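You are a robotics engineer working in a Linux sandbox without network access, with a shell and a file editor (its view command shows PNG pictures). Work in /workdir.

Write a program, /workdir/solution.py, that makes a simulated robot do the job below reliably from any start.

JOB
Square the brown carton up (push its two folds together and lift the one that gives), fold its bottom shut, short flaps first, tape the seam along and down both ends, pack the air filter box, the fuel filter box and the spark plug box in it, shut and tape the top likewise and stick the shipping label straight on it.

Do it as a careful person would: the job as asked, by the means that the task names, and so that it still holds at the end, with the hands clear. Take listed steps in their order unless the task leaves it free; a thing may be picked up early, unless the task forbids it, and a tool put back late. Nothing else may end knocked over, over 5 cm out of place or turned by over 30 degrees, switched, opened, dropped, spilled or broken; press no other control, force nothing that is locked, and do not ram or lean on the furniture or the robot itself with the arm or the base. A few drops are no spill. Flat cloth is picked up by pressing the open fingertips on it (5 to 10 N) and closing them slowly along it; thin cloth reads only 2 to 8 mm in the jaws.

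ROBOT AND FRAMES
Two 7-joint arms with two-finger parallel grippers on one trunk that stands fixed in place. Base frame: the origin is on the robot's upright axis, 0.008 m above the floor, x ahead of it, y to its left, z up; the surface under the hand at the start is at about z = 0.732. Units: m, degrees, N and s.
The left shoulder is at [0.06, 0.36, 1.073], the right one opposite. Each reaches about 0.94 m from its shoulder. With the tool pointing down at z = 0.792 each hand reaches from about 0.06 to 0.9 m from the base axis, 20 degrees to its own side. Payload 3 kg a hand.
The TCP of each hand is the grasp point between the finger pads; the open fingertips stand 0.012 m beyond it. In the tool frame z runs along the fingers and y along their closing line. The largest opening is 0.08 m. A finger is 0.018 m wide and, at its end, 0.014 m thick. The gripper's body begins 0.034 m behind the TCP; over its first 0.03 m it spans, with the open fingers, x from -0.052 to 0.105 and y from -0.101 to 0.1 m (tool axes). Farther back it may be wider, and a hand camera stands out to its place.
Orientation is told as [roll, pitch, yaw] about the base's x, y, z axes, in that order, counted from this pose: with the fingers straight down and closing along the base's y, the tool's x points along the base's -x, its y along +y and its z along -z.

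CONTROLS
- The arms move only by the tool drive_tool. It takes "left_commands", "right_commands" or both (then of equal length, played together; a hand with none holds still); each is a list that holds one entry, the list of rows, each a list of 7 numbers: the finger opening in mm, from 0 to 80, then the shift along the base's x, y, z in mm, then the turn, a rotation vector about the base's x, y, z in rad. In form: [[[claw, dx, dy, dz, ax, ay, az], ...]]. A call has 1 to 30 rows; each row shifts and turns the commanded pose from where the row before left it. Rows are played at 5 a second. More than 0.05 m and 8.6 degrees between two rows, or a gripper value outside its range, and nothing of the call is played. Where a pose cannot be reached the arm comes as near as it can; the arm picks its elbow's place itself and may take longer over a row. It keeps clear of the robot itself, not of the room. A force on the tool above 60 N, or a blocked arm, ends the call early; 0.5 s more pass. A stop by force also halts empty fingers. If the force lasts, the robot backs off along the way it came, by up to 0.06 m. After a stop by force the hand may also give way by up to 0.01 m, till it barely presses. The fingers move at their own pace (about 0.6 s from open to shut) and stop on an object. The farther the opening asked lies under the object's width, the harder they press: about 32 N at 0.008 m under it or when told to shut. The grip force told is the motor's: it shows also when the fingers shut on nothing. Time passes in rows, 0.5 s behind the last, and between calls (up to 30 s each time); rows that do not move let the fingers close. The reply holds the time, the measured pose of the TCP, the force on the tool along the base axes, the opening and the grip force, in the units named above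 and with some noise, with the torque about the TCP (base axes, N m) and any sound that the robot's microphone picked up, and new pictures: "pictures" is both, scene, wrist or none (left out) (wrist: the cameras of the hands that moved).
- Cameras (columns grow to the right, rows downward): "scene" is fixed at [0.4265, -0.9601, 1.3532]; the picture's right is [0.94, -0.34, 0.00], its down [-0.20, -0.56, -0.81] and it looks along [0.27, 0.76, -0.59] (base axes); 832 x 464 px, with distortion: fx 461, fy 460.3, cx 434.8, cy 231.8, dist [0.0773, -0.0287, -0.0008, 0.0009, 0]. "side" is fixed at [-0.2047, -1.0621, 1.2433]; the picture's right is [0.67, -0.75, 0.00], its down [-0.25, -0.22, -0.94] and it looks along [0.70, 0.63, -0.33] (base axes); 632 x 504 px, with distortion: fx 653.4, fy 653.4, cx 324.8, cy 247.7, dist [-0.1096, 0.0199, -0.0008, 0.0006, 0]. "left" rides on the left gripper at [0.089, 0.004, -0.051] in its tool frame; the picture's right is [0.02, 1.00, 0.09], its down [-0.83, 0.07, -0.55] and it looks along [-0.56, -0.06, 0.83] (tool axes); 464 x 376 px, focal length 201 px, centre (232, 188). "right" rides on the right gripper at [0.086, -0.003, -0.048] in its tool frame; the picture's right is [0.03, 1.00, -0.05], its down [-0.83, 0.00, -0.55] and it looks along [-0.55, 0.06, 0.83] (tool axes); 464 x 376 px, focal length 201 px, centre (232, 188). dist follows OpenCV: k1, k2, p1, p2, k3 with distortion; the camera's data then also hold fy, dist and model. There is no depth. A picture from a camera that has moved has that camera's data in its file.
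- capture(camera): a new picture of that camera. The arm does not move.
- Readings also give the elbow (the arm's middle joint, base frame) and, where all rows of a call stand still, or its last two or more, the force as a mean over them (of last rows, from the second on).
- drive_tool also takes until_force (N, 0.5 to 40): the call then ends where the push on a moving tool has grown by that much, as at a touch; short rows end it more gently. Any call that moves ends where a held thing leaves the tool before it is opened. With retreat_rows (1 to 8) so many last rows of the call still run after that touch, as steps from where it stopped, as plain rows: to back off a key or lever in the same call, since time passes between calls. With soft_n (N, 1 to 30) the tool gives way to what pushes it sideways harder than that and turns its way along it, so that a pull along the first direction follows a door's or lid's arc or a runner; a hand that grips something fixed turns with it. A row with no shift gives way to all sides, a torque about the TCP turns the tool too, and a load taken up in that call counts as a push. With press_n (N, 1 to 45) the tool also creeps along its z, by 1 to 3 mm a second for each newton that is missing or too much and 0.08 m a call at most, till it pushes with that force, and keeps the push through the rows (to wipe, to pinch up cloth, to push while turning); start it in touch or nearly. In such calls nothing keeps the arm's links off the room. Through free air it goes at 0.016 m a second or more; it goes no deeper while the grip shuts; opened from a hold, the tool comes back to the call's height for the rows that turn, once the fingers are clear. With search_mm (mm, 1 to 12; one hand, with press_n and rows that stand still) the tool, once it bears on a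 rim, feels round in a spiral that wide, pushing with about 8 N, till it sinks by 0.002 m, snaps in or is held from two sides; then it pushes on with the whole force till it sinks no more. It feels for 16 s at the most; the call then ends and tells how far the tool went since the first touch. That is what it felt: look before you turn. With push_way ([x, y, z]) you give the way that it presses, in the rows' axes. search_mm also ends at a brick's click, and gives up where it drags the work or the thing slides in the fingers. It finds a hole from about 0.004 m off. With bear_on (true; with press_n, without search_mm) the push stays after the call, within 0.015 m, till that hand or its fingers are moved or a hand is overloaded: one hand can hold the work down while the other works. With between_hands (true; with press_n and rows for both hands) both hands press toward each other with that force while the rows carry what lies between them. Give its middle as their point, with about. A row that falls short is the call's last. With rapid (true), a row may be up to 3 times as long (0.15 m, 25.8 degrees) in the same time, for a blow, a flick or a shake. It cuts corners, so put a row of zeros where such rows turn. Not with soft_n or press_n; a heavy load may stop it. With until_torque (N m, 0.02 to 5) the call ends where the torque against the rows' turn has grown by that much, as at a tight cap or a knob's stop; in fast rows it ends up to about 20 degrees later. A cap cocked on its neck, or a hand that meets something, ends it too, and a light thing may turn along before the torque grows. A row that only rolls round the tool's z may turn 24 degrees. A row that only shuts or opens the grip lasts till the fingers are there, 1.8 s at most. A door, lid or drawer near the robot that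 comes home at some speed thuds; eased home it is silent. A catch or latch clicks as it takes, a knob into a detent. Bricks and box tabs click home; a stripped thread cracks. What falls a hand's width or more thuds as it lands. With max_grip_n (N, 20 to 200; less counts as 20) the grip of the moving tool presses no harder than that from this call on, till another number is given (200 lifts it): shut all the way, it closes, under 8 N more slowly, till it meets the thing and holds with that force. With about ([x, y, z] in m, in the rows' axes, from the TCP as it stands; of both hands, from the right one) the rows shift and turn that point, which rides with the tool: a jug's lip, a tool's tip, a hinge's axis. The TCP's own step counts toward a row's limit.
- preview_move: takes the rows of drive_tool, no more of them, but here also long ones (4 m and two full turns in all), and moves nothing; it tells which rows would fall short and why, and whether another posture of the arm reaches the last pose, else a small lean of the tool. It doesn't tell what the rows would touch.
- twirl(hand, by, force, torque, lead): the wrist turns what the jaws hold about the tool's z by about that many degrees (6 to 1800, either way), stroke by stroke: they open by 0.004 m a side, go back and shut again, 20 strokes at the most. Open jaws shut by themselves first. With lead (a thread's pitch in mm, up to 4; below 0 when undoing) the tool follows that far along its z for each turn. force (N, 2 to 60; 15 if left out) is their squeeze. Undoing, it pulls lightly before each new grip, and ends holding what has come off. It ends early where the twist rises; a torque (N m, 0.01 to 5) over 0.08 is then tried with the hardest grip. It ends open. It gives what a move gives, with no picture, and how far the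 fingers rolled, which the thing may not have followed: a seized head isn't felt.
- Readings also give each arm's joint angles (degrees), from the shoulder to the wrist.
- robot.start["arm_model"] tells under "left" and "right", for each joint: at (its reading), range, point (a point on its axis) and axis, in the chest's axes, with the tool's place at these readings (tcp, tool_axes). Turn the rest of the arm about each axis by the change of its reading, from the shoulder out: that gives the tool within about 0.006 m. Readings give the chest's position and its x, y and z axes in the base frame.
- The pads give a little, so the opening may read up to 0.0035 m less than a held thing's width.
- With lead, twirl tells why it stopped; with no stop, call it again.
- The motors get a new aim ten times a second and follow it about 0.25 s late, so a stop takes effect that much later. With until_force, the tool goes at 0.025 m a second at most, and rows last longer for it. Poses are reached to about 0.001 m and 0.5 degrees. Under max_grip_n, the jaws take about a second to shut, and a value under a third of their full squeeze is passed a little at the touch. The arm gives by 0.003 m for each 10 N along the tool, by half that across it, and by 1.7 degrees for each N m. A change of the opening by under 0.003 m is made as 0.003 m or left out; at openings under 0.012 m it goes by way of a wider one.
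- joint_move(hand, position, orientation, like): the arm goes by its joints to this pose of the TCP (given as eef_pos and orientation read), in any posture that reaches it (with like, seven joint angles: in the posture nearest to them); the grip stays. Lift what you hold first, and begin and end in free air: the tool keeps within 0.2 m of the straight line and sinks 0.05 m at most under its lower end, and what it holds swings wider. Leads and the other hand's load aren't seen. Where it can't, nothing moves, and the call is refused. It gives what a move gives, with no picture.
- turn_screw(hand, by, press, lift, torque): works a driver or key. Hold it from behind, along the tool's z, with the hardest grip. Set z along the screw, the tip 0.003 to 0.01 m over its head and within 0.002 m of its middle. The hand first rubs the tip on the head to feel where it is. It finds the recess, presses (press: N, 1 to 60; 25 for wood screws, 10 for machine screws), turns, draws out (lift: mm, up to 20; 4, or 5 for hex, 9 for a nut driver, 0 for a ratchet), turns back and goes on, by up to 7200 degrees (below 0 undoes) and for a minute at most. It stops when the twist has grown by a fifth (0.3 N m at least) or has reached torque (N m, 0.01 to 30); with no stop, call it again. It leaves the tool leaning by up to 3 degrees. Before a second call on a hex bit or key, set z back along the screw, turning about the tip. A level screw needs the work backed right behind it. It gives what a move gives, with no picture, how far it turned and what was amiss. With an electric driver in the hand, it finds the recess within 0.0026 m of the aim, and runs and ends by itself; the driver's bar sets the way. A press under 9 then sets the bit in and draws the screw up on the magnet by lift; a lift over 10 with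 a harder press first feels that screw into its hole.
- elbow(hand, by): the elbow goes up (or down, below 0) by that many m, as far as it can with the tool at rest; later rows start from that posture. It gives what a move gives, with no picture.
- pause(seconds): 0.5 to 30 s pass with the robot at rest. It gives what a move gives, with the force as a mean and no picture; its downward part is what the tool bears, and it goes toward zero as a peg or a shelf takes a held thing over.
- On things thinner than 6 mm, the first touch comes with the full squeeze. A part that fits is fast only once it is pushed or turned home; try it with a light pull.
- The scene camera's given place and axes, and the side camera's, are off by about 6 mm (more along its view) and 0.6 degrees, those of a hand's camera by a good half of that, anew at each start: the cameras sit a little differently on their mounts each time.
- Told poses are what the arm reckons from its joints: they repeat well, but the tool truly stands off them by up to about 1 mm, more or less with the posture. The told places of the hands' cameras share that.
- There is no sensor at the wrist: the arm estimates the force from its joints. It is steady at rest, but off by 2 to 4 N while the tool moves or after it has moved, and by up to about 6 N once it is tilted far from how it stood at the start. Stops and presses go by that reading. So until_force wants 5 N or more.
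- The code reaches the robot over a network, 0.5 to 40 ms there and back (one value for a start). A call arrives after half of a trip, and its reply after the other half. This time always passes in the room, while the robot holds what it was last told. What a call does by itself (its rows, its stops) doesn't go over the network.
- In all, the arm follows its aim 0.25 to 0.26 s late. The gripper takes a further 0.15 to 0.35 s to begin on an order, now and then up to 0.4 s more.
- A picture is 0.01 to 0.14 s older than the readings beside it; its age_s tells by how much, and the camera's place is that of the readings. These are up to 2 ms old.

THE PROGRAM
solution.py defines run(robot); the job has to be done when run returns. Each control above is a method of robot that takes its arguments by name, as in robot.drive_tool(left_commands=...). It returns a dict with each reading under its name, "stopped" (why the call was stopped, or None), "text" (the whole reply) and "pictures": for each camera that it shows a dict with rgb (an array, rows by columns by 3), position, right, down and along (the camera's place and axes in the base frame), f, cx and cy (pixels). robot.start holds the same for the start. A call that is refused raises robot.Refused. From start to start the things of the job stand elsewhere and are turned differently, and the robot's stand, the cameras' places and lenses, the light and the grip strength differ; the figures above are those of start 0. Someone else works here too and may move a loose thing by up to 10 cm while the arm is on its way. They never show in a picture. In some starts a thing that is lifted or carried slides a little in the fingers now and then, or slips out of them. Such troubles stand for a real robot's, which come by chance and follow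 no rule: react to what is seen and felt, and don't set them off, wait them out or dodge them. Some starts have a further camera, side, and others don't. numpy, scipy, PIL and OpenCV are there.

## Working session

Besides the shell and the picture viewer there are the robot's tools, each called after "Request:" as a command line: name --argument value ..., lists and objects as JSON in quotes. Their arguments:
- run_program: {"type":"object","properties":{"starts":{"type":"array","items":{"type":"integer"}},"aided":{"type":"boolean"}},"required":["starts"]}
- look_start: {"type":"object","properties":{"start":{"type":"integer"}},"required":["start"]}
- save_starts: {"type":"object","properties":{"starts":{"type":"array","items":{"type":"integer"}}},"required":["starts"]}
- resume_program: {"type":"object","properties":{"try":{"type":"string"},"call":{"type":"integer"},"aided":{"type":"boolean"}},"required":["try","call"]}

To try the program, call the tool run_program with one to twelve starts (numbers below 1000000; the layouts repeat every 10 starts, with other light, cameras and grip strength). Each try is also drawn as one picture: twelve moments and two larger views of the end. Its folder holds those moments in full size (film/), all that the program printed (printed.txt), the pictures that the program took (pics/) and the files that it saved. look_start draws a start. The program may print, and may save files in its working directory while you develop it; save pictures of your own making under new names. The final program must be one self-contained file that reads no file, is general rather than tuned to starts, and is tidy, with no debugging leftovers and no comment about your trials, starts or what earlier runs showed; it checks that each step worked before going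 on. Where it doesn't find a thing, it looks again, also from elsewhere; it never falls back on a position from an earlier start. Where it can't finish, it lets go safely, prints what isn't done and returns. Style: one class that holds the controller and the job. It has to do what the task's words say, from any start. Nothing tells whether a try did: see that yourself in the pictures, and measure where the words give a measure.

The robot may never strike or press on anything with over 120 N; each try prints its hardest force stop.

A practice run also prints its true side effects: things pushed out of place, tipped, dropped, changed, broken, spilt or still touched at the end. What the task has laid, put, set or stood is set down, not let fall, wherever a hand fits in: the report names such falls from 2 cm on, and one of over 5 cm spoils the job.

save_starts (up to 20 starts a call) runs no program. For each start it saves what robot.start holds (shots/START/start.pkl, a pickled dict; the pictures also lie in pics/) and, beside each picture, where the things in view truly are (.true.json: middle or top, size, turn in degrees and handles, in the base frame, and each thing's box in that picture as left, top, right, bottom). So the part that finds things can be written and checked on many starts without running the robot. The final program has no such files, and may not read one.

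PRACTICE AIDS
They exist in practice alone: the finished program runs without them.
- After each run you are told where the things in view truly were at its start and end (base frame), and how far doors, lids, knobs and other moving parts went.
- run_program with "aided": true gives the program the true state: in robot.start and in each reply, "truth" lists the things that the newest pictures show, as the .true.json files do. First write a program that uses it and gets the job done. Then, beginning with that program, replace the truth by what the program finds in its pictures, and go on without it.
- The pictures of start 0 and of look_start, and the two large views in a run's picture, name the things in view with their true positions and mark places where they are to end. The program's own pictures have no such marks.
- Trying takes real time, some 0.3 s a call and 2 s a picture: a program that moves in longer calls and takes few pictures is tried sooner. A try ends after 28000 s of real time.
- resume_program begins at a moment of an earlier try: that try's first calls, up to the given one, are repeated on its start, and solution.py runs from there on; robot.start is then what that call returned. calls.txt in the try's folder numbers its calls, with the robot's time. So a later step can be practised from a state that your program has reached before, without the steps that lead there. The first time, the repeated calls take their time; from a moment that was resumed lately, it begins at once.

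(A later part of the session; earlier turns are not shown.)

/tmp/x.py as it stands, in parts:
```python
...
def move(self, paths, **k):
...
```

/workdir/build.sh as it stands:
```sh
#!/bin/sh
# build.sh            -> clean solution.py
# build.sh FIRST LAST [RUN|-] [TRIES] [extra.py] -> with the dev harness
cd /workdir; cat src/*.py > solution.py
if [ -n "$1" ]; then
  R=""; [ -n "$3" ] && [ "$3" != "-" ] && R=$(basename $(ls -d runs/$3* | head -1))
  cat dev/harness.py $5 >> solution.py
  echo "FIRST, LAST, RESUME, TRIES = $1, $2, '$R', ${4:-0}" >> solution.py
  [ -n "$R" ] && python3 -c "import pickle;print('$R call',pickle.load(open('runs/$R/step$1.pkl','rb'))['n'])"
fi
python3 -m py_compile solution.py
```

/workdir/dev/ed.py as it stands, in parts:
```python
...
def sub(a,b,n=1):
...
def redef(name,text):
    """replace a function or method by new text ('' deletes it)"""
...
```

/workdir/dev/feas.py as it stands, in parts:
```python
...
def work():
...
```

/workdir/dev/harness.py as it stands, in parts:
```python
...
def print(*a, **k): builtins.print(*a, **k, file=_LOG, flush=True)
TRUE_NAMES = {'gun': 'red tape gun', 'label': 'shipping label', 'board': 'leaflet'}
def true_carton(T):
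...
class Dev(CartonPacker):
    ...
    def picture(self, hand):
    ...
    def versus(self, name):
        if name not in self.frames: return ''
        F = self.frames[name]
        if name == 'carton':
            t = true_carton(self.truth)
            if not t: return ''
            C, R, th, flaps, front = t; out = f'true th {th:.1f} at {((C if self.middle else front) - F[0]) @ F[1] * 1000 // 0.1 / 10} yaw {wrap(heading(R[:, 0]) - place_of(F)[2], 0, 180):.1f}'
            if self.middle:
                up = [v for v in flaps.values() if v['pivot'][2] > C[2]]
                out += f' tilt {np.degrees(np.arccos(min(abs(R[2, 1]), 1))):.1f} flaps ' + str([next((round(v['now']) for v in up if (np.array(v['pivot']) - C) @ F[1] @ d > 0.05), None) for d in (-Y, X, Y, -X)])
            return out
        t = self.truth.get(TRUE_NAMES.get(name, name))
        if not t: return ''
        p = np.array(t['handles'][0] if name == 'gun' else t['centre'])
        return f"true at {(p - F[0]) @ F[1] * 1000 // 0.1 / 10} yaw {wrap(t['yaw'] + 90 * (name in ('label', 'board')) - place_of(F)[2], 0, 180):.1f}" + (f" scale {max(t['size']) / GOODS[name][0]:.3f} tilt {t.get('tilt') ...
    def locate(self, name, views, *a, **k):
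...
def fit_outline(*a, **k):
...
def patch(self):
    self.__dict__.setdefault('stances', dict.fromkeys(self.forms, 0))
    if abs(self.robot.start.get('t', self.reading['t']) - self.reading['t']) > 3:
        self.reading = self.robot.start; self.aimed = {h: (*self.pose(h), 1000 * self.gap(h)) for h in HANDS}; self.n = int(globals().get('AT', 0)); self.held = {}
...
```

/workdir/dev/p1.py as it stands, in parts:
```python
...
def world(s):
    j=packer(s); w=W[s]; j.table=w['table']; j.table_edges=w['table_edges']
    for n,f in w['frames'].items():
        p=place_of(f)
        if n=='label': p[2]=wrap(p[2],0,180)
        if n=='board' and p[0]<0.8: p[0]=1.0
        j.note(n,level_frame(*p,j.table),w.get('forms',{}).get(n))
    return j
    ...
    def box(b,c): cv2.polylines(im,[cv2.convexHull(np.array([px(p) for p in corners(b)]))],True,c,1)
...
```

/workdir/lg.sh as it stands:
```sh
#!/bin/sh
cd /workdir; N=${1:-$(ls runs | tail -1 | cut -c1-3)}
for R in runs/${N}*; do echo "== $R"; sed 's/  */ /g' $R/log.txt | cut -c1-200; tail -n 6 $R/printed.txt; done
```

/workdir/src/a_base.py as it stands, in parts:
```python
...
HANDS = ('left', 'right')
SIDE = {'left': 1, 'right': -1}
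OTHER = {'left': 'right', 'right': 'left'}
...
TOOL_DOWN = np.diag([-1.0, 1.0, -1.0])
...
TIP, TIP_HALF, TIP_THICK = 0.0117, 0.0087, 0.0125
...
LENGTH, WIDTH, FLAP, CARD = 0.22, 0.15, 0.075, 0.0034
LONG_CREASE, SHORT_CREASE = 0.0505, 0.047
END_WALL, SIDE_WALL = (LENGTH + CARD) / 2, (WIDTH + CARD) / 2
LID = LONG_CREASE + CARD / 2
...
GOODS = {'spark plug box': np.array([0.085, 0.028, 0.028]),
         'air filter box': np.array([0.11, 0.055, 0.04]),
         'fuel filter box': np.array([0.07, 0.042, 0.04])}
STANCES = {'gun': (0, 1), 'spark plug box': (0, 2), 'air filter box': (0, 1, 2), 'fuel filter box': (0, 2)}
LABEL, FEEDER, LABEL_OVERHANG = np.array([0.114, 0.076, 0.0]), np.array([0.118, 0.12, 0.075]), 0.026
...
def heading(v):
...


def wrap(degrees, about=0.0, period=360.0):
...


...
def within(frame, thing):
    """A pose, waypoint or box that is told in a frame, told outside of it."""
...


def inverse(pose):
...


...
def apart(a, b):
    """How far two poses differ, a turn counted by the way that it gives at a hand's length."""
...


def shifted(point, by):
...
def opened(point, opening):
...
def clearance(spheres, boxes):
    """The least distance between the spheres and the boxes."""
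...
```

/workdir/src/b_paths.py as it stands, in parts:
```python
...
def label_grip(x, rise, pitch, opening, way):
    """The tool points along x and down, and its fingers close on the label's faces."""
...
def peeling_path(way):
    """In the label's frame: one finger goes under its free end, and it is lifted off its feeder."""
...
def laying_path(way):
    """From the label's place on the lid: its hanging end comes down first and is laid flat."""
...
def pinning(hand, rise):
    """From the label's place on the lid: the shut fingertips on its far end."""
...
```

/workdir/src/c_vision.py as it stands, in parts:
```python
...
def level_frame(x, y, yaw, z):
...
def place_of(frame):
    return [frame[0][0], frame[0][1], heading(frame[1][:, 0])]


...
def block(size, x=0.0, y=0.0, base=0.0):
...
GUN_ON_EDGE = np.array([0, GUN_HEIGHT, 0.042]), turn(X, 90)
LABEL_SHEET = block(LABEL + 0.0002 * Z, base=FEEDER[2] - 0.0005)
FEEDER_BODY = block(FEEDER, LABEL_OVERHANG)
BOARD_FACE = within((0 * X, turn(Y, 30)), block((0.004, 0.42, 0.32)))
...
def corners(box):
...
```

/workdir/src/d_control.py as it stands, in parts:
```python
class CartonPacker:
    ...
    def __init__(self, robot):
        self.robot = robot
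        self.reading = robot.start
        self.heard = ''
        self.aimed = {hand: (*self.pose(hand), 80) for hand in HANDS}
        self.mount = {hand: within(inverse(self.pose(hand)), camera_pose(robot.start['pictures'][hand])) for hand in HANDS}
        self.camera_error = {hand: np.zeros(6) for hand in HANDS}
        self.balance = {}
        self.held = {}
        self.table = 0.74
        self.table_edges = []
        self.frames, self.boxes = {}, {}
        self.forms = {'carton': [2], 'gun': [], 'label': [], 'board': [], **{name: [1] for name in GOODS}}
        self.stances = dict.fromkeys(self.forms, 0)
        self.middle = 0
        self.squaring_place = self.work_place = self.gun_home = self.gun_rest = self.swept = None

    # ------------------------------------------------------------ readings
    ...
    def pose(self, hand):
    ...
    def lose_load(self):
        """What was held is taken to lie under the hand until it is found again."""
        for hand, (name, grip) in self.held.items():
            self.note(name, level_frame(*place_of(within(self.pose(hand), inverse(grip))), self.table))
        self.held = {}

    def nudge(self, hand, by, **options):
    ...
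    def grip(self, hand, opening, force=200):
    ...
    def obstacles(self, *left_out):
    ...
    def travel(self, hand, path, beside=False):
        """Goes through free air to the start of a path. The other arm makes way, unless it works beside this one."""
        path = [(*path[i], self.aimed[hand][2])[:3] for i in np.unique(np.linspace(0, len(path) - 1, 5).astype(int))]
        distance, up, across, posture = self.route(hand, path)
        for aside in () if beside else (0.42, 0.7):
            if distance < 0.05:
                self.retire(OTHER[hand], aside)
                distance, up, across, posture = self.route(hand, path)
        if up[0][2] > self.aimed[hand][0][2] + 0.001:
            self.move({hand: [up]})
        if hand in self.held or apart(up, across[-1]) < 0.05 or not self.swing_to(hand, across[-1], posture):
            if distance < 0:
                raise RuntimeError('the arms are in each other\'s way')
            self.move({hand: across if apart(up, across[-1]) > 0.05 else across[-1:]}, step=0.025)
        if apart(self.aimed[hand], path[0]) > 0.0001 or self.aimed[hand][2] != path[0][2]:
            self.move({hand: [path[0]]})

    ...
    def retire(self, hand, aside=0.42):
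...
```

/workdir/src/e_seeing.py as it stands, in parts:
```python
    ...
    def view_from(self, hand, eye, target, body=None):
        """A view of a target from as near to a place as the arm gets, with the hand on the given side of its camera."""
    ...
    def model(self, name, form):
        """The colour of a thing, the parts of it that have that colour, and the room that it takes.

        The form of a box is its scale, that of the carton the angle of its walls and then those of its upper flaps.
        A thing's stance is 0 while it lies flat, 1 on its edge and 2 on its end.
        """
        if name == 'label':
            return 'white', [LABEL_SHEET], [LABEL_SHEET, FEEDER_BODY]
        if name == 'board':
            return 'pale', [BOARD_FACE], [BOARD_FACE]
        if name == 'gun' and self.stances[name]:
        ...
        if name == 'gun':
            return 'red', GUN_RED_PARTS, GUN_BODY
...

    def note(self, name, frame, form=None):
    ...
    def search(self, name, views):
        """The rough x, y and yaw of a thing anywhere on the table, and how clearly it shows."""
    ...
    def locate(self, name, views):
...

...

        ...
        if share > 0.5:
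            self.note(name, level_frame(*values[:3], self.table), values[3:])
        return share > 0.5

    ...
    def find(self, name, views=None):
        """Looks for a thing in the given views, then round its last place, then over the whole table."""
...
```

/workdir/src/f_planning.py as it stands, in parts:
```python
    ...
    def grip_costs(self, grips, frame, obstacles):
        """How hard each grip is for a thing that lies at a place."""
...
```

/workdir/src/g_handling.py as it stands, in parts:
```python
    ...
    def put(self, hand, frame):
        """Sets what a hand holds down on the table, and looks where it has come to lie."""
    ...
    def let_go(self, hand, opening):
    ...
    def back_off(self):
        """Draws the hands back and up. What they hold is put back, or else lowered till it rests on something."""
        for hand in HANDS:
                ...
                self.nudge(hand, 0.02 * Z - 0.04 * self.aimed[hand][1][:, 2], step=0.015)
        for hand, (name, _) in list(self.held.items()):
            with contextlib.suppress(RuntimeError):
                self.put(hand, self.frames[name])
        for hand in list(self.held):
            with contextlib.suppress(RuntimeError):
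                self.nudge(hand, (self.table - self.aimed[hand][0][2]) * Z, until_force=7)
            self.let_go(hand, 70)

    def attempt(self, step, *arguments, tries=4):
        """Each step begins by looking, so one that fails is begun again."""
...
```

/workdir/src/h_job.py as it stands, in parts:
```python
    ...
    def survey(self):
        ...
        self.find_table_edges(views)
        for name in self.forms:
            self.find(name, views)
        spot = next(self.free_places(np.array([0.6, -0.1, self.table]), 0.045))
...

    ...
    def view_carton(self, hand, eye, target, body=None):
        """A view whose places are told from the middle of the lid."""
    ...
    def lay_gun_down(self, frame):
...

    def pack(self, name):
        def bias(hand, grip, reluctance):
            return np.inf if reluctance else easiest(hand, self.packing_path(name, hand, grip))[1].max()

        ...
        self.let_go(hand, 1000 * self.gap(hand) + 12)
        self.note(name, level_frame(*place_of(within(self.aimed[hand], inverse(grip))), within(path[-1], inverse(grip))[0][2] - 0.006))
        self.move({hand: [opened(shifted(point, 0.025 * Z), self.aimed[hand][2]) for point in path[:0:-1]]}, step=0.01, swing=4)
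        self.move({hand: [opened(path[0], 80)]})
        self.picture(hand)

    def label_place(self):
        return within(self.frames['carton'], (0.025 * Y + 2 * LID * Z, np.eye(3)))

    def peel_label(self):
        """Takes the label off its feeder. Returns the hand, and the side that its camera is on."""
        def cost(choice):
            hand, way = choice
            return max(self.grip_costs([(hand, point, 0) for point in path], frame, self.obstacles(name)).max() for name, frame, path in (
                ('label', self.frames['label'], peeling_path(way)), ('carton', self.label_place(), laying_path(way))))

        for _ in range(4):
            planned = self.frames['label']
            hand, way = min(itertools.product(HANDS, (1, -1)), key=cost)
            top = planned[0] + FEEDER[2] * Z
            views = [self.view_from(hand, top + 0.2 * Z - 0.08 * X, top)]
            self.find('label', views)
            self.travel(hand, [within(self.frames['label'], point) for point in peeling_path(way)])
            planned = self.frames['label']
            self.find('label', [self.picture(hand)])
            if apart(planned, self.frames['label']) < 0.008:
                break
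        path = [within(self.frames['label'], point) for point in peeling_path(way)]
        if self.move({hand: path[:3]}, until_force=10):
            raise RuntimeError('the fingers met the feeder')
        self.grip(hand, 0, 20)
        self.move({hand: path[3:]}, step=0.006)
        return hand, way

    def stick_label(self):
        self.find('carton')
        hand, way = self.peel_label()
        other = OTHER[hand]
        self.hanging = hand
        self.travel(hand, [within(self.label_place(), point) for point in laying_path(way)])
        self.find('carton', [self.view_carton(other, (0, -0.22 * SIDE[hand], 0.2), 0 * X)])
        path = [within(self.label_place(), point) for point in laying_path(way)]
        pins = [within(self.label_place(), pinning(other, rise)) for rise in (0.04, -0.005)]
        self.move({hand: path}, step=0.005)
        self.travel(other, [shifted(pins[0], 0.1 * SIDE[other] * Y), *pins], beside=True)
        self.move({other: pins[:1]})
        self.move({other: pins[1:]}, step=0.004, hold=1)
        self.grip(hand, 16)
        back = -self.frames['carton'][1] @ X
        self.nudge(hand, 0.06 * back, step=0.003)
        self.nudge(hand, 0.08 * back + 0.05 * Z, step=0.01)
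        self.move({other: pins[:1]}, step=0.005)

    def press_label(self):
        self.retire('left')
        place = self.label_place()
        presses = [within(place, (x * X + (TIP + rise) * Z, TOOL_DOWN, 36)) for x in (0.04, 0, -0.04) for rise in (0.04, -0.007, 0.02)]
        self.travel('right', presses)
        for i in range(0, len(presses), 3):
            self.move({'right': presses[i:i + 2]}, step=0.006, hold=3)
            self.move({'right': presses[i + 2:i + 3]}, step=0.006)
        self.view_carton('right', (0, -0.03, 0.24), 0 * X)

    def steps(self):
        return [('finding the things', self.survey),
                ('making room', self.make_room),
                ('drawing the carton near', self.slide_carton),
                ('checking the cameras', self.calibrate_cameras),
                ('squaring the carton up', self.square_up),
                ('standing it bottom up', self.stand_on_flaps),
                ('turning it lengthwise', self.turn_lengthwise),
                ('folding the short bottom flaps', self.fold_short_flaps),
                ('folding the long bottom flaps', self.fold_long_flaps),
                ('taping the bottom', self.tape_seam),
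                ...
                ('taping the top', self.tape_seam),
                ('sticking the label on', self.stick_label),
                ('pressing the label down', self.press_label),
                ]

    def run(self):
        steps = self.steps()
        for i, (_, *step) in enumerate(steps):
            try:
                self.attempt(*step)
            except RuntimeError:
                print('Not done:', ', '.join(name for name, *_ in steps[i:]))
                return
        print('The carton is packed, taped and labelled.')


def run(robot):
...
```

View /workdir/pics/o.png

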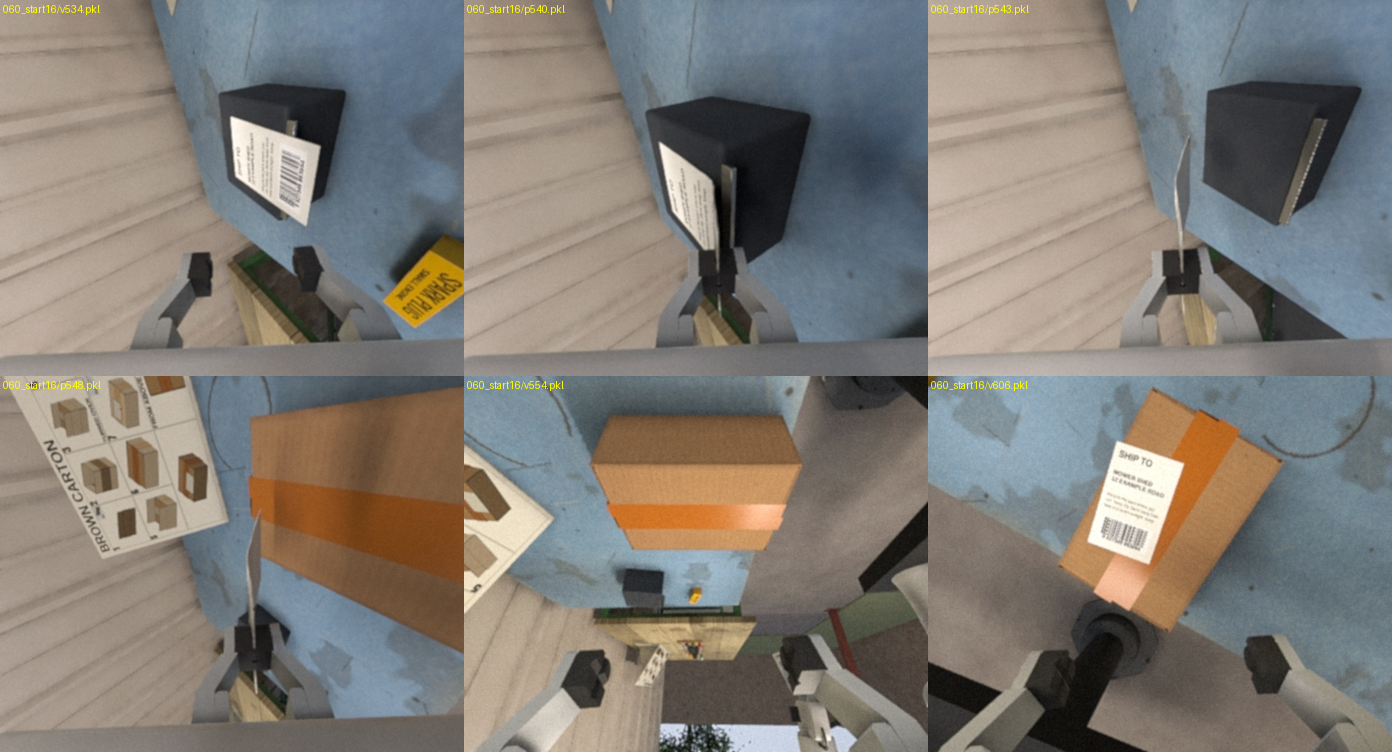

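```bash
cd /workdir && cp -r src /tmp/src_old && cat > /tmp/e.py <<'EOF'
exec(open('/workdir/dev/ed.py').read())
sub('''LABEL_SHEET = block(LABEL + 0.0002 * Z, base=FEEDER[2] - 0.0005)
''','''LABEL_SHEET, HANGING_LABEL = block(LABEL + 0.0002 * Z), block((0.08, LABEL[1], 0.1), -0.017, base=-0.1)
WAITING_LABEL = shifted(LABEL_SHEET, (FEEDER[2] - 0.0005) * Z)
''')
sub("'gun': [], 'label': [], 'board': [],", "'gun': [], 'feeder': [], 'label': [], 'board': [],")
sub("STANCES = {", "THINGS = ('carton', 'gun', 'feeder', 'board', *GOODS)\nSTANCES = {")
sub('''        if name == 'label':
            return 'white', [LABEL_SHEET], [LABEL_SHEET, FEEDER_BODY]
''','''        if name == 'feeder':
            return 'white', [WAITING_LABEL], [WAITING_LABEL, FEEDER_BODY]
        if name == 'label':
            return 'white', [LABEL_SHEET], [HANGING_LABEL]
''')
sub("""        if name == 'label':
            white, dark""","""        if name == 'feeder':
            white, dark""")
sub("for name in self.forms:\n            self.find(name, views)","for name in THINGS:\n            self.find(name, views)",0)
sub("for aside in () if beside else (0.42, 0.7):","for aside in () if beside or OTHER[hand] in self.held else (0.42, 0.7):")
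sub("The other arm makes way, unless it works beside this one.","The other arm makes way, unless it is at work.")
redef('shape','''
    def in_carton(self, place):
        return self.middle == LID and (np.abs((place[:2] - self.frames['carton'][0][:2]) @ self.frames['carton'][1][:2, :2]) < [END_WALL, SIDE_WALL]).all()

    def resting(self, name, place):
        """The frame of a thing that lies at an x, y and yaw: on the table, on the lid, in the carton or on a box in it."""
        level = self.table
        if name == 'label' and self.in_carton(place):
            level += 2 * LID
        elif name in GOODS and self.in_carton(place):
            under = [box for other in list(GOODS)[:list(GOODS).index(name)] for box in self.boxes[other]
                     if clearance(np.r_[place[:2], box[0][2], 0], [box]) < 0]
            level = max([level + 2 * CARD] + [middle[2] + half[2] for middle, _, half in under])
        return level_frame(*place, level)

    def shape(self, name, values):
        frame = self.resting(name, values[:3])
        return [within(frame, box) for box in self.model(name, values[3:3 + len(self.forms[name])])[1]]
''')
sub("self.note(name, level_frame(*values[:3], self.table), values[3:])","self.note(name, self.resting(name, values[:3]), values[3:])")
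sub("self.note(name, level_frame(*place_of(within(self.pose(hand), inverse(grip))), self.table))","self.note(name, self.resting(name, place_of(within(self.pose(hand), inverse(grip)))))")
sub("    return [frame[0][0], frame[0][1], heading(frame[1][:, 0])]","    return np.r_[frame[0][:2], heading(frame[1][:, 0])]")
redef('peel_label','''
    def peel_label(self):
        """Takes the label off its feeder by its free end."""
        def cost(choice):
            hand, way = choice
            return max(self.grip_costs([(hand, point, 0) for point in path], frame, self.obstacles(name)).max() for name, frame, path in (
                ('feeder', self.frames['feeder'], peeling_path(way)), ('carton', self.label_place(), laying_path(way))))

        for _ in range(4):
            hand, way = min(itertools.product(HANDS, (1, -1)), key=cost)
            top = self.frames['feeder'][0] + FEEDER[2] * Z
            self.find('feeder', [self.view_from(hand, top + 0.2 * Z - 0.08 * X, top)])
            planned = self.frames['feeder']
            self.travel(hand, [within(planned, point) for point in peeling_path(way)])
            self.find('feeder', [self.picture(hand)])
            if apart(planned, self.frames['feeder']) < 0.008:
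                break
        path = [within(self.frames['feeder'], point) for point in peeling_path(way)]
        if self.move({hand: path[:3]}, until_force=10):
            raise RuntimeError('the fingers met the feeder')
        self.grip(hand, 0, 20)
        self.move({hand: path[3:]}, step=0.006)
        if self.fit('feeder', [self.picture(hand)], place_of(self.frames['feeder']))[0] > 0.7:
            raise RuntimeError('the label is still on its feeder')
        self.held[hand] = 'label', label_grip(0.01 - LABEL[0] / 2, 0, 32, 0, way)
''')
redef('stick_label','''
    def stick_label(self):
        """Lays the label on the lid, where the other hand pins it while the fingers are peeled off its glue."""
        if not self.held:
            raise RuntimeError('the label has left the fingers')
        (hand, (_, grip)), = self.held.items()
        other, laying = OTHER[hand], laying_path(np.sign(grip[1][1, 0]))
        self.travel(hand, [within(self.label_place(), point) for point in laying])
        self.find('carton', [self.view_carton(other, (0, -0.22 * SIDE[hand], 0.2), 0 * X)])
        place = self.label_place()
        pins = [within(place, pinning(other, rise)) for rise in (0.04, -0.005)]
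        self.move({hand: [within(place, point) for point in laying]}, step=0.005)
        self.travel(other, [shifted(pins[0], 0.1 * SIDE[other] * Y), *pins])
        self.move({other: pins[:1]})
        self.move({other: pins[1:]}, step=0.004, hold=1)
        self.let_go(hand, 16)
        self.nudge(hand, place[1] @ [-0.06, 0, 0], step=0.003)
        self.nudge(hand, place[1] @ [-0.08, 0, 0.05], step=0.01)
        self.move({other: pins[:1]}, step=0.005)
        self.note('label', place)
''')
redef('press_label','''
    def press_label(self):
        self.retire('left')
        presses = [within(self.frames['label'], (x * X + (TIP + rise) * Z, TOOL_DOWN, 36)) for x in (0.04, 0, -0.04) for rise in (0.04, -0.007, 0.02)]
        self.travel('right', presses)
        for i in range(0, len(presses), 3):
            self.move({'right': presses[i:i + 2]}, step=0.006, hold=3)
            self.move({'right': presses[i + 2:i + 3]}, step=0.006)
        views = [self.view_carton('right', (0, -0.03, 0.24), 0 * X)]
        self.find('carton', views)
        if not self.locate('label', views) or not self.in_carton(self.frames['label'][0]):
            raise RuntimeError('the label does not show on the lid')
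        if abs(wrap(place_of(self.frames['label'])[2] - place_of(self.frames['carton'])[2])) > 8:
            self.flaws.append('sticking the label on straight')

    def tidy_up(self):
        self.lay_gun_down(self.gun_home)
        for hand in HANDS:
            self.retire(hand)
''')
redef('locate','''
    def fit(self, name, views, place):
        """The share of a thing's outline that the views show near a place, its stance, and the place and form that fit."""
        form = self.forms[name]
        spread = [0.02, 0.02, 10, *([0.05] if name in GOODS else [5, 20, 20, 20, 20])[:len(form)]]
        values, share, _ = fit_outline(views, lambda values: self.shape(name, values), self.model(name, form)[0], [*place, *form], spread)
        return share * (name not in GOODS or abs(values[3] - 1) < 0.18), self.stances[name], values

    def locate(self, name, views):
        """Fits a thing to the views: as it lay last, or else as it shows best. Returns whether it was found."""
        last, stance = self.frames.get(name), self.stances[name]
        fits = [self.fit(name, views, place_of(last)) if last else (0, stance, None)]
        for self.stances[name] in STANCES.get(name, [0]) if fits[0][0] < 0.8 else ():
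            place, score = self.search(name, views)
            if last and name in ('carton', 'label', *GOODS):
                place[2] = wrap(place[2], place_of(last)[2], 180)
            if score > 0.2:
                fits.append(self.fit(name, views, place))
        share, found, values = max(fits, key=lambda fit: fit[0] + 0.05 * (fit is fits[0]) + 0.05 * (fit[1] == stance))
        self.stances[name] = found if share > 0.5 else stance
        if share > 0.5:
            self.note(name, self.resting(name, values[:3]), values[3:])
        return share > 0.5
''')
sub('''        self.note(name, level_frame(*place_of(within(self.aimed[hand], inverse(grip))), within(path[-1], inverse(grip))[0][2] - 0.006))
''','''        self.note(name, self.resting(name, place_of(within(self.aimed[hand], inverse(grip)))))
''')
sub('''        self.move({hand: [opened(path[0], 80)]})
        self.picture(hand)
''','''        self.move({hand: [opened(path[0], 80)]})
        self.find(name, [self.picture(hand)])
        if not self.stowed(name):
            raise RuntimeError(f'the {name} does not lie well in the carton')
''')
sub('''    def pack(self, name):
''','''    def stowed(self, name):
        """Whether a box lies in the carton, under its rim and clear of the short flaps' swing."""
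        x, _, z = ((corners(self.boxes[name][0]) - self.frames['carton'][0]) @ self.frames['carton'][1]).T
        depth = LID + SHORT_CREASE - z
        return self.in_carton(self.frames[name][0]) and depth.min() > 0 and np.hypot(END_WALL - np.abs(x), depth).min() > FLAP - 0.012

    def pack(self, name):
''')
sub('''                ('sticking the label on', self.stick_label),
                ('pressing the label down', self.press_label),
                ]''','''                ('peeling the label off', self.peel_label),
                ('sticking it on', self.stick_label),
                ('pressing it down', self.press_label),
                ('putting the tape gun back', self.tidy_up)]''')
sub("        self.middle = 0\n","        self.middle = 0\n        self.flaws = []\n")
redef('run','''
    def run(self):
        steps = self.steps()
        for i, (_, *step) in enumerate(steps):
            try:
                self.attempt(*step)
            except RuntimeError:
                self.flaws += [name for name, *_ in steps[i:]]
                break
        print('Not done: ' + ', '.join(self.flaws) if self.flaws else 'The carton is packed, taped and labelled.')
''')
sub('''        for hand, (name, _) in list(self.held.items()):
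            with contextlib.suppress(RuntimeError):
                self.put(hand, self.frames[name])
        for hand in list(self.held):
            with contextlib.suppress(RuntimeError):
                self.nudge(hand, (self.table - self.aimed[hand][0][2]) * Z, until_force=7)
            self.let_go(hand, 70)
''','''        for hand in [hand for hand, (name, _) in self.held.items() if name != 'label']:
            with contextlib.suppress(RuntimeError):
                self.put(hand, self.frames[self.held[hand][0]])
            if hand in self.held:
                with contextlib.suppress(RuntimeError):
                    self.nudge(hand, (self.table - self.aimed[hand][0][2]) * Z, until_force=7)
                self.let_go(hand, 70)
''')
sub('"""Draws the hands back and up. What they hold is put back, or else lowered till it rests on something."""','"""Draws the hands back and up. A box or the gun is put back, or else lowered till it rests on something."""')
EOF
python3 /tmp/e.py && sed -i "s/'label': 'shipping label', 'board'/'label': 'shipping label', 'feeder': 'shipping label', 'board'/; s/name in ('label', 'board')/name in ('label', 'feeder', 'board')/" dev/harness.py && python3 - <<'EOF'
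s=open('/workdir/dev/harness.py').read()
s=s.replace("    self.__dict__.setdefault('stances', dict.fromkeys(self.forms, 0))\n","""    self.__dict__.setdefault('stances', dict.fromkeys(self.forms, 0)); self.__dict__.setdefault('flaws', [])
    if 'feeder' not in self.forms:
        for d in (self.frames, self.boxes): d['feeder'] = d.pop('label')
        self.forms['feeder'] = []; self.stances['feeder'] = 0
""")
open('/workdir/dev/harness.py','w').write(s)
s=open('/workdir/dev/p1.py').read()
s=s.replace("if n=='label': p[2]=wrap(p[2],0,180)","if n=='label': p[2]=wrap(p[2],0,180); n='feeder'")
open('/workdir/dev/p1.py','w').write(s)
EOF
tail -25 src/h_job.py; time python3 dev/p1.py
```

```text
                ('taping the bottom', self.tape_seam),
                ('turning the carton over', self.turn_over),
                ('opening its top', self.spread_long_flaps),
                *[('packing the ' + name, self.pack, name) for name in GOODS],
                ('folding the short top flaps', self.fold_short_flaps),
                ('folding the long top flaps', self.fold_long_flaps),
                ('taping the top', self.tape_seam),
                ('peeling the label off', self.peel_label),
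                ('sticking it on', self.stick_label),
                ('pressing it down', self.press_label),
                ('putting the tape gun back', self.tidy_up)]

    def run(self):
        steps = self.steps()
        for i, (_, *step) in enumerate(steps):
            try:
                self.attempt(*step)
            except RuntimeError:
                self.flaws += [name for name, *_ in steps[i:]]
                break
        print('Not done: ' + ', '.join(self.flaws) if self.flaws else 'The carton is packed, taped and labelled.')


def run(robot):
    CartonPacker(robot).run()
0 work [ 0.628 -0.162 -2.5  ] 1.26 sq [-0.036  0.1   23.769] 0.16 1 | spa 12.6 -> 0.0 air 19.1 -> 0.0 fue 14.1 -> 0.0 gun 4.0 -> 0.0 4
1 work [  0.665  -0.175 -12.5  ] 0.46 sq [-0.108  0.159 11.882] 0.03 1 | spa 13.4 -> 0.0 air 19.1 -> 0.0 fue 10.4 -> 0.0 4
2 work [  0.695  -0.087 -17.5  ] 0.52 sq [-0.036  0.046  6.595] 0.1 1 | spa 1.8 -> 0.0 air 17.5 -> 0.0 fue 11.7 -> 0.0 gun 4.0 -> 0.0 3
3 work [  0.672  -0.113 -12.5  ] 0.44 sq [-0.055  0.016  5.553] 0.04 1 | spa 1.2 -> 0.0 air 19.1 -> 0.0 fue 14.2 -> 0.0 1
4 work [ 0.657 -0.012 -7.5  ] 0.47 sq [-0.024  0.056  4.556] 0.11 1 | air 15.8 -> 0.0 fue 12.8 -> 0.0 2
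5 work [  0.68   -0.037 -12.5  ] 1.44 sq [ -0.023   0.097 -10.016] 0.02 1 | spa 8.2 -> 0.0 air 16.3 -> 0.0 fue 6.2 -> 0.0 gun 4.0 -> 0.0 3
6 work [  0.65   -0.088 -10.   ] 0.45 sq [-0.032  0.028  1.893] 0.04 1 | spa 8.6 -> 0.0 fue 6.5 -> 0.0 2
7 work [ 0.657 -0.013 -7.5  ] 1.31 sq [-0.038  0.001 -1.5  ] 0.03 1 | spa 4.0 -> 0.0 air 19.1 -> 0.0 gun 4.0 -> 0.0 1
8 work [  0.642  -0.087 -15.   ] 0.21 sq [ 0.01   0.156 -0.189] 0.04 1 | spa 15.0 -> 0.0 air 19.1 -> 0.0 fue 4.0 -> 0.0 5
9 work [ 0.657 -0.087 -7.5  ] 0.58 sq [-0.072  0.028 -4.403] 0.04 1 | spa 13.2 -> 0.0 air 18.3 -> 0.0 fue 4.0 -> 0.0 2
real	0m36.459s
user	0m36.366s
sys	0m0.075s
```

View /workdir/pics/o.png

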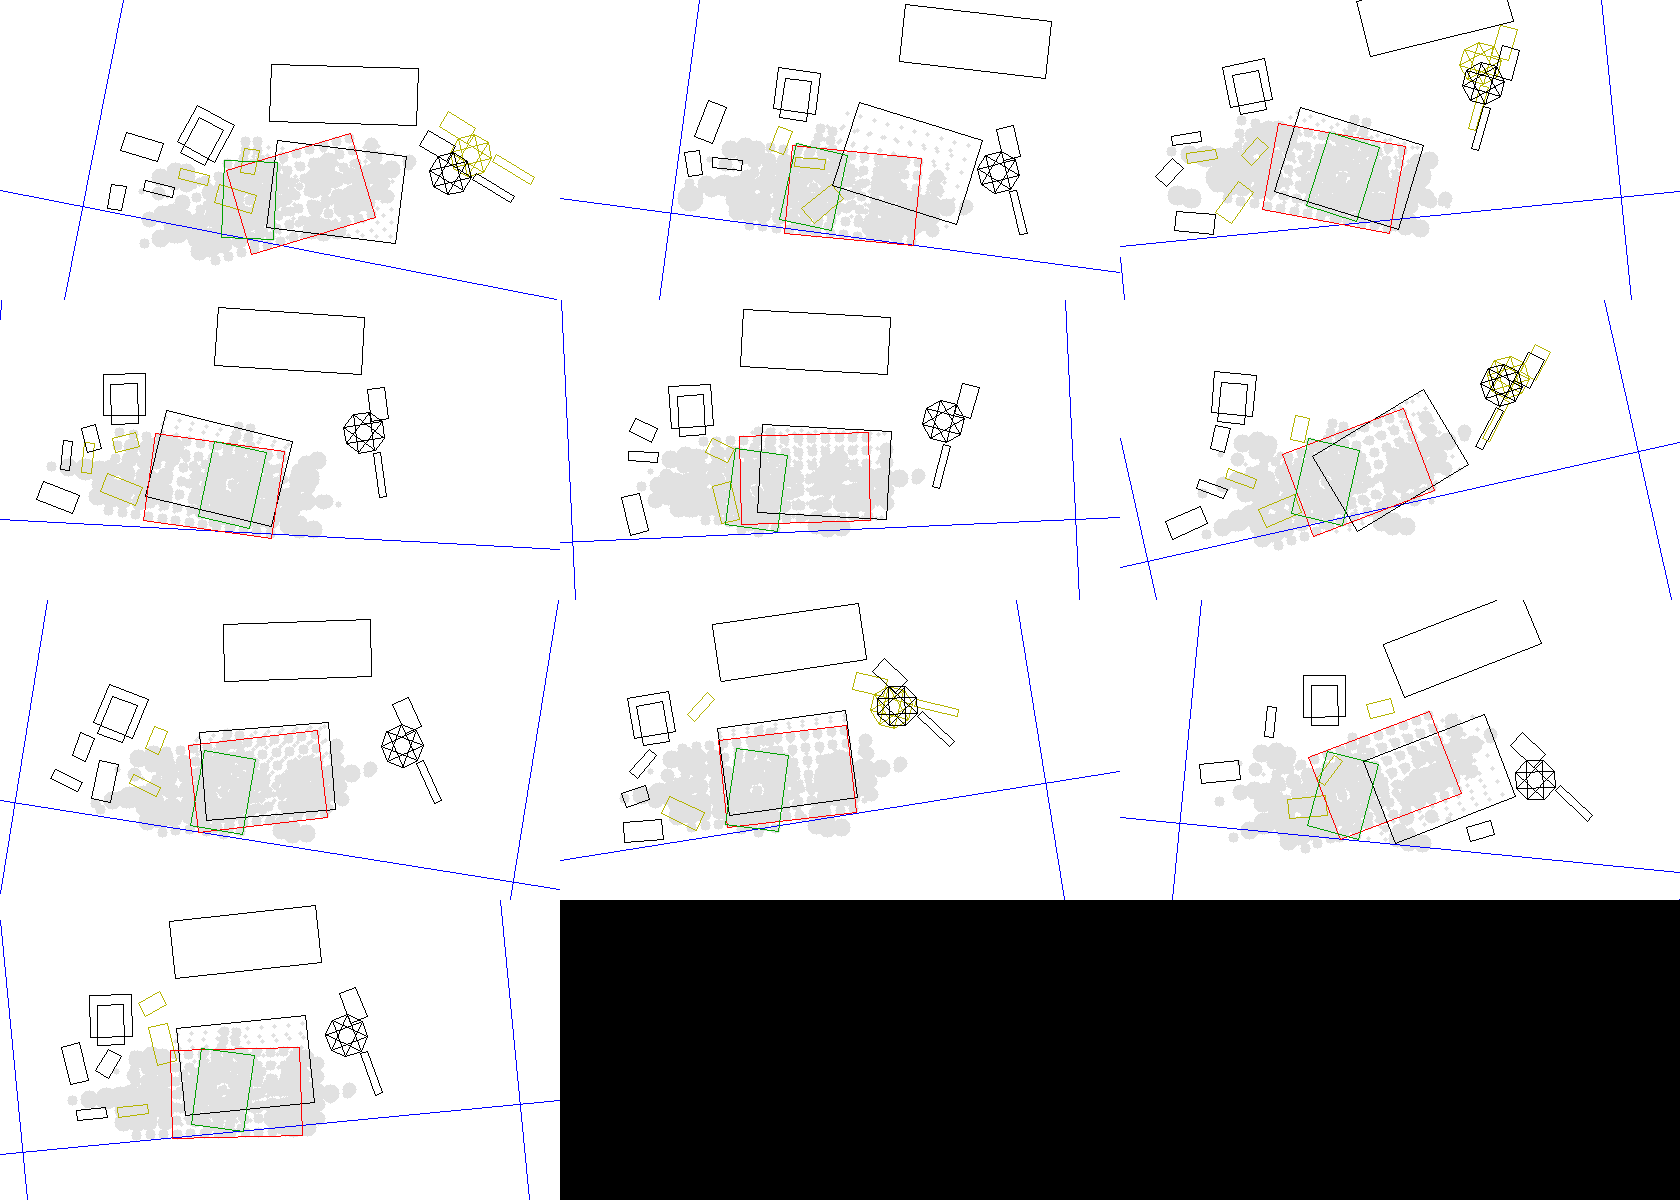

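```bash
cd /workdir && ./build.sh 17 22 059 1
```

```text
059_start16 call 421
```

Request:
resume_program --try "059_start16" --call 421 --aided true

```text
start 16: the program ran to its end; ended at 1051 s after 52 calls; force stops 0; side effects: spark plug box was dropped, not set down; spark plug box was let fall 18 cm into its place; picture: runs/061_start16/film.png
truly, at the start (base frame, m): brown carton middle [0.703, -0.138, 0.747], turned -86.0 degrees; air filter box middle [0.68, 0.252, 0.765], turned 167.0 degrees; brown carton inside top [0.658, -0.141, 0.824], turned -86.0 degrees; fuel filter box middle [0.796, 0.106, 0.765], turned 158.0 degrees; spark plug box middle [0.667, 0.14, 0.759], turned 64.0 degrees; shipping label middle [0.857, 0.215, 0.821], turned -112.0 degrees; brown carton back bottom flap middle [0.625, -0.294, 0.756], turned to 0.0 degrees (shut 90.0, open 0.0); brown carton right bottom flap middle [0.632, -0.328, 0.75], turned to -0.0 degrees (shut 90.0, open 0.0); brown carton back wall middle [0.714, -0.287, 0.756], turned to 178.0 degrees (shut 90.0, open 0.0); brown carton right wall middle [0.716, -0.322, 0.75], turned to 2.0 degrees (shut 90.0, open 0.0); brown carton front bottom flap middle [0.614, -0.144, 0.747], turned to 0.0 degrees (shut 90.0, open 0.0); brown carton left bottom flap middle [0.616, -0.109, 0.754], turned to 0.0 degrees (shut 90.0, open 0.0); brown carton back top flap middle [0.802, -0.281, 0.756], turned to 0.0 degrees (shut 90.0, open 0.0); brown carton left wall middle [0.7, -0.103, 0.754], turned to 2.0 degrees (shut 90.0, open 0.0); brown carton right top flap middle [0.801, -0.316, 0.75], turned to -0.0 degrees (shut 90.0, open 0.0); label feeder middle [0.881, 0.205, 0.783],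 turned -112.0 degrees
truly, at the end (base frame, m): brown carton middle [0.629, -0.21, 0.798], turned 167.0 degrees; fuel filter box middle [0.648, -0.137, 0.808], turned -101.0 degrees; spark plug box middle [0.759, 0.339, 0.759], turned 64.0 degrees; shipping label middle [0.857, 0.215, 0.821], turned -112.0 degrees; brown carton left top flap middle [0.716, -0.152, 0.844], turned to 91.3 degrees (shut 90.0, open 0.0); brown carton right top flap middle [0.572, -0.118, 0.842], turned to 94.2 degrees (shut 90.0, open 0.0); brown carton front top flap middle [0.637, -0.173, 0.848], turned to 90.4 degrees (shut 90.0, open 0.0); brown carton back top flap middle [0.65, -0.097, 0.848], turned to 90.4 degrees (shut 90.0, open 0.0); brown carton left wall middle [0.753, -0.159, 0.798], turned to 88.3 degrees (shut 90.0, open 0.0); brown carton right wall middle [0.535, -0.11, 0.798], turned to 88.3 degrees (shut 90.0, open 0.0); brown carton back wall middle [0.659, -0.06, 0.798], turned to 91.7 degrees (shut 90.0, open 0.0); leaflet middle [1.058, -0.298, 0.878], turned -87.0 degrees; label feeder middle [0.881, 0.205, 0.783], turned -112.0 degrees
truly, parts that move: brown carton back bottom flap turns from 90 (shut) to 0 (open) degrees: 0 at the start, 0 to 90.3 on the way, 90.2 at the end; brown carton right bottom flap turns from 90 (shut) to 0 (open) degrees: -0 at the start, -0 to 90.8 on the way, 89.8 at the end; brown carton back wall turns from 90 (shut) to 0 (open) degrees: 178 at the start, 91.7 to 178 on the way, 91.7 at the end; brown carton right wall turns from 90 (shut) to 0 (open) degrees: 2 at the start, 2 to 88.3 on the way, 88.3 at the end; brown carton front bottom flap turns from 90 (shut) to 0 (open) degrees: 0 at the start, 0 to 90.4 on the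 way, 90.2 at the end; brown carton left bottom flap turns from 90 (shut) to 0 (open) degrees: 0 at the start, 0 to 92.9 on the way, 92.8 at the end; brown carton back top flap turns from 90 (shut) to 0 (open) degrees: 0 at the start, -51.2 to 90.4 on the way, 90.4 at the end; brown carton left wall turns from 90 (shut) to 0 (open) degrees: 2 at the start, 2 to 88.3 on the way, 88.3 at the end
```

```bash
cd /workdir && ./lg.sh
```

```text
== runs/061_start16
STEP 17 taping the top (call 421, t 943, cpu 0)
 [427] gun v[425, 427] [0.91] [ 0.67 -0.677 22.453] [] true at [ 0.6 -0.4 28.6] yaw 0.5
 [429] gun v[429] [0.88] [ 0.671 -0.676 23.305] [] true at [-0.7 -0.5 28.6] yaw -0.3
 [439] carton v[437, 439] [0.85] [ 0.642 -0.134 -12.663] [91.6 55. 91. 55.1 90. ] true th 88.3 at [ 0.6 0.1 51.6] yaw -0.1 tilt 0.0 flaps [53, 89, 53, 94]
 [441] grip v[441] [0.94, 0.93, 0.94] [0.6 0. 0.1] 0.1
 [457] drive_tool F14 ['heard: snap']
 [467] gun v[467] [0.91] [ 0.67 -0.678 22.501] [] true at [-0.4 -0.3 28.6] yaw -0.5
 [471] carton v[469, 471] [0.87] [ 0.643 -0.135 -12.759] [91.5 92.2 90. 92.1 90. ] true th 88.3 at [ 0.4 0.3 51.6] yaw 0.1 tilt 0.0 flaps [90, 91, 90, 94]
tape_seam: the tape does not lie as it should
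 [473] drive_tool F2 ['right hand out of reach, approached as far as the arm can: row 3 (row 3: the arm is stretched; short by 0.011 m and 0.0 degrees)']
RuntimeError: the tape does not lie as it should
```

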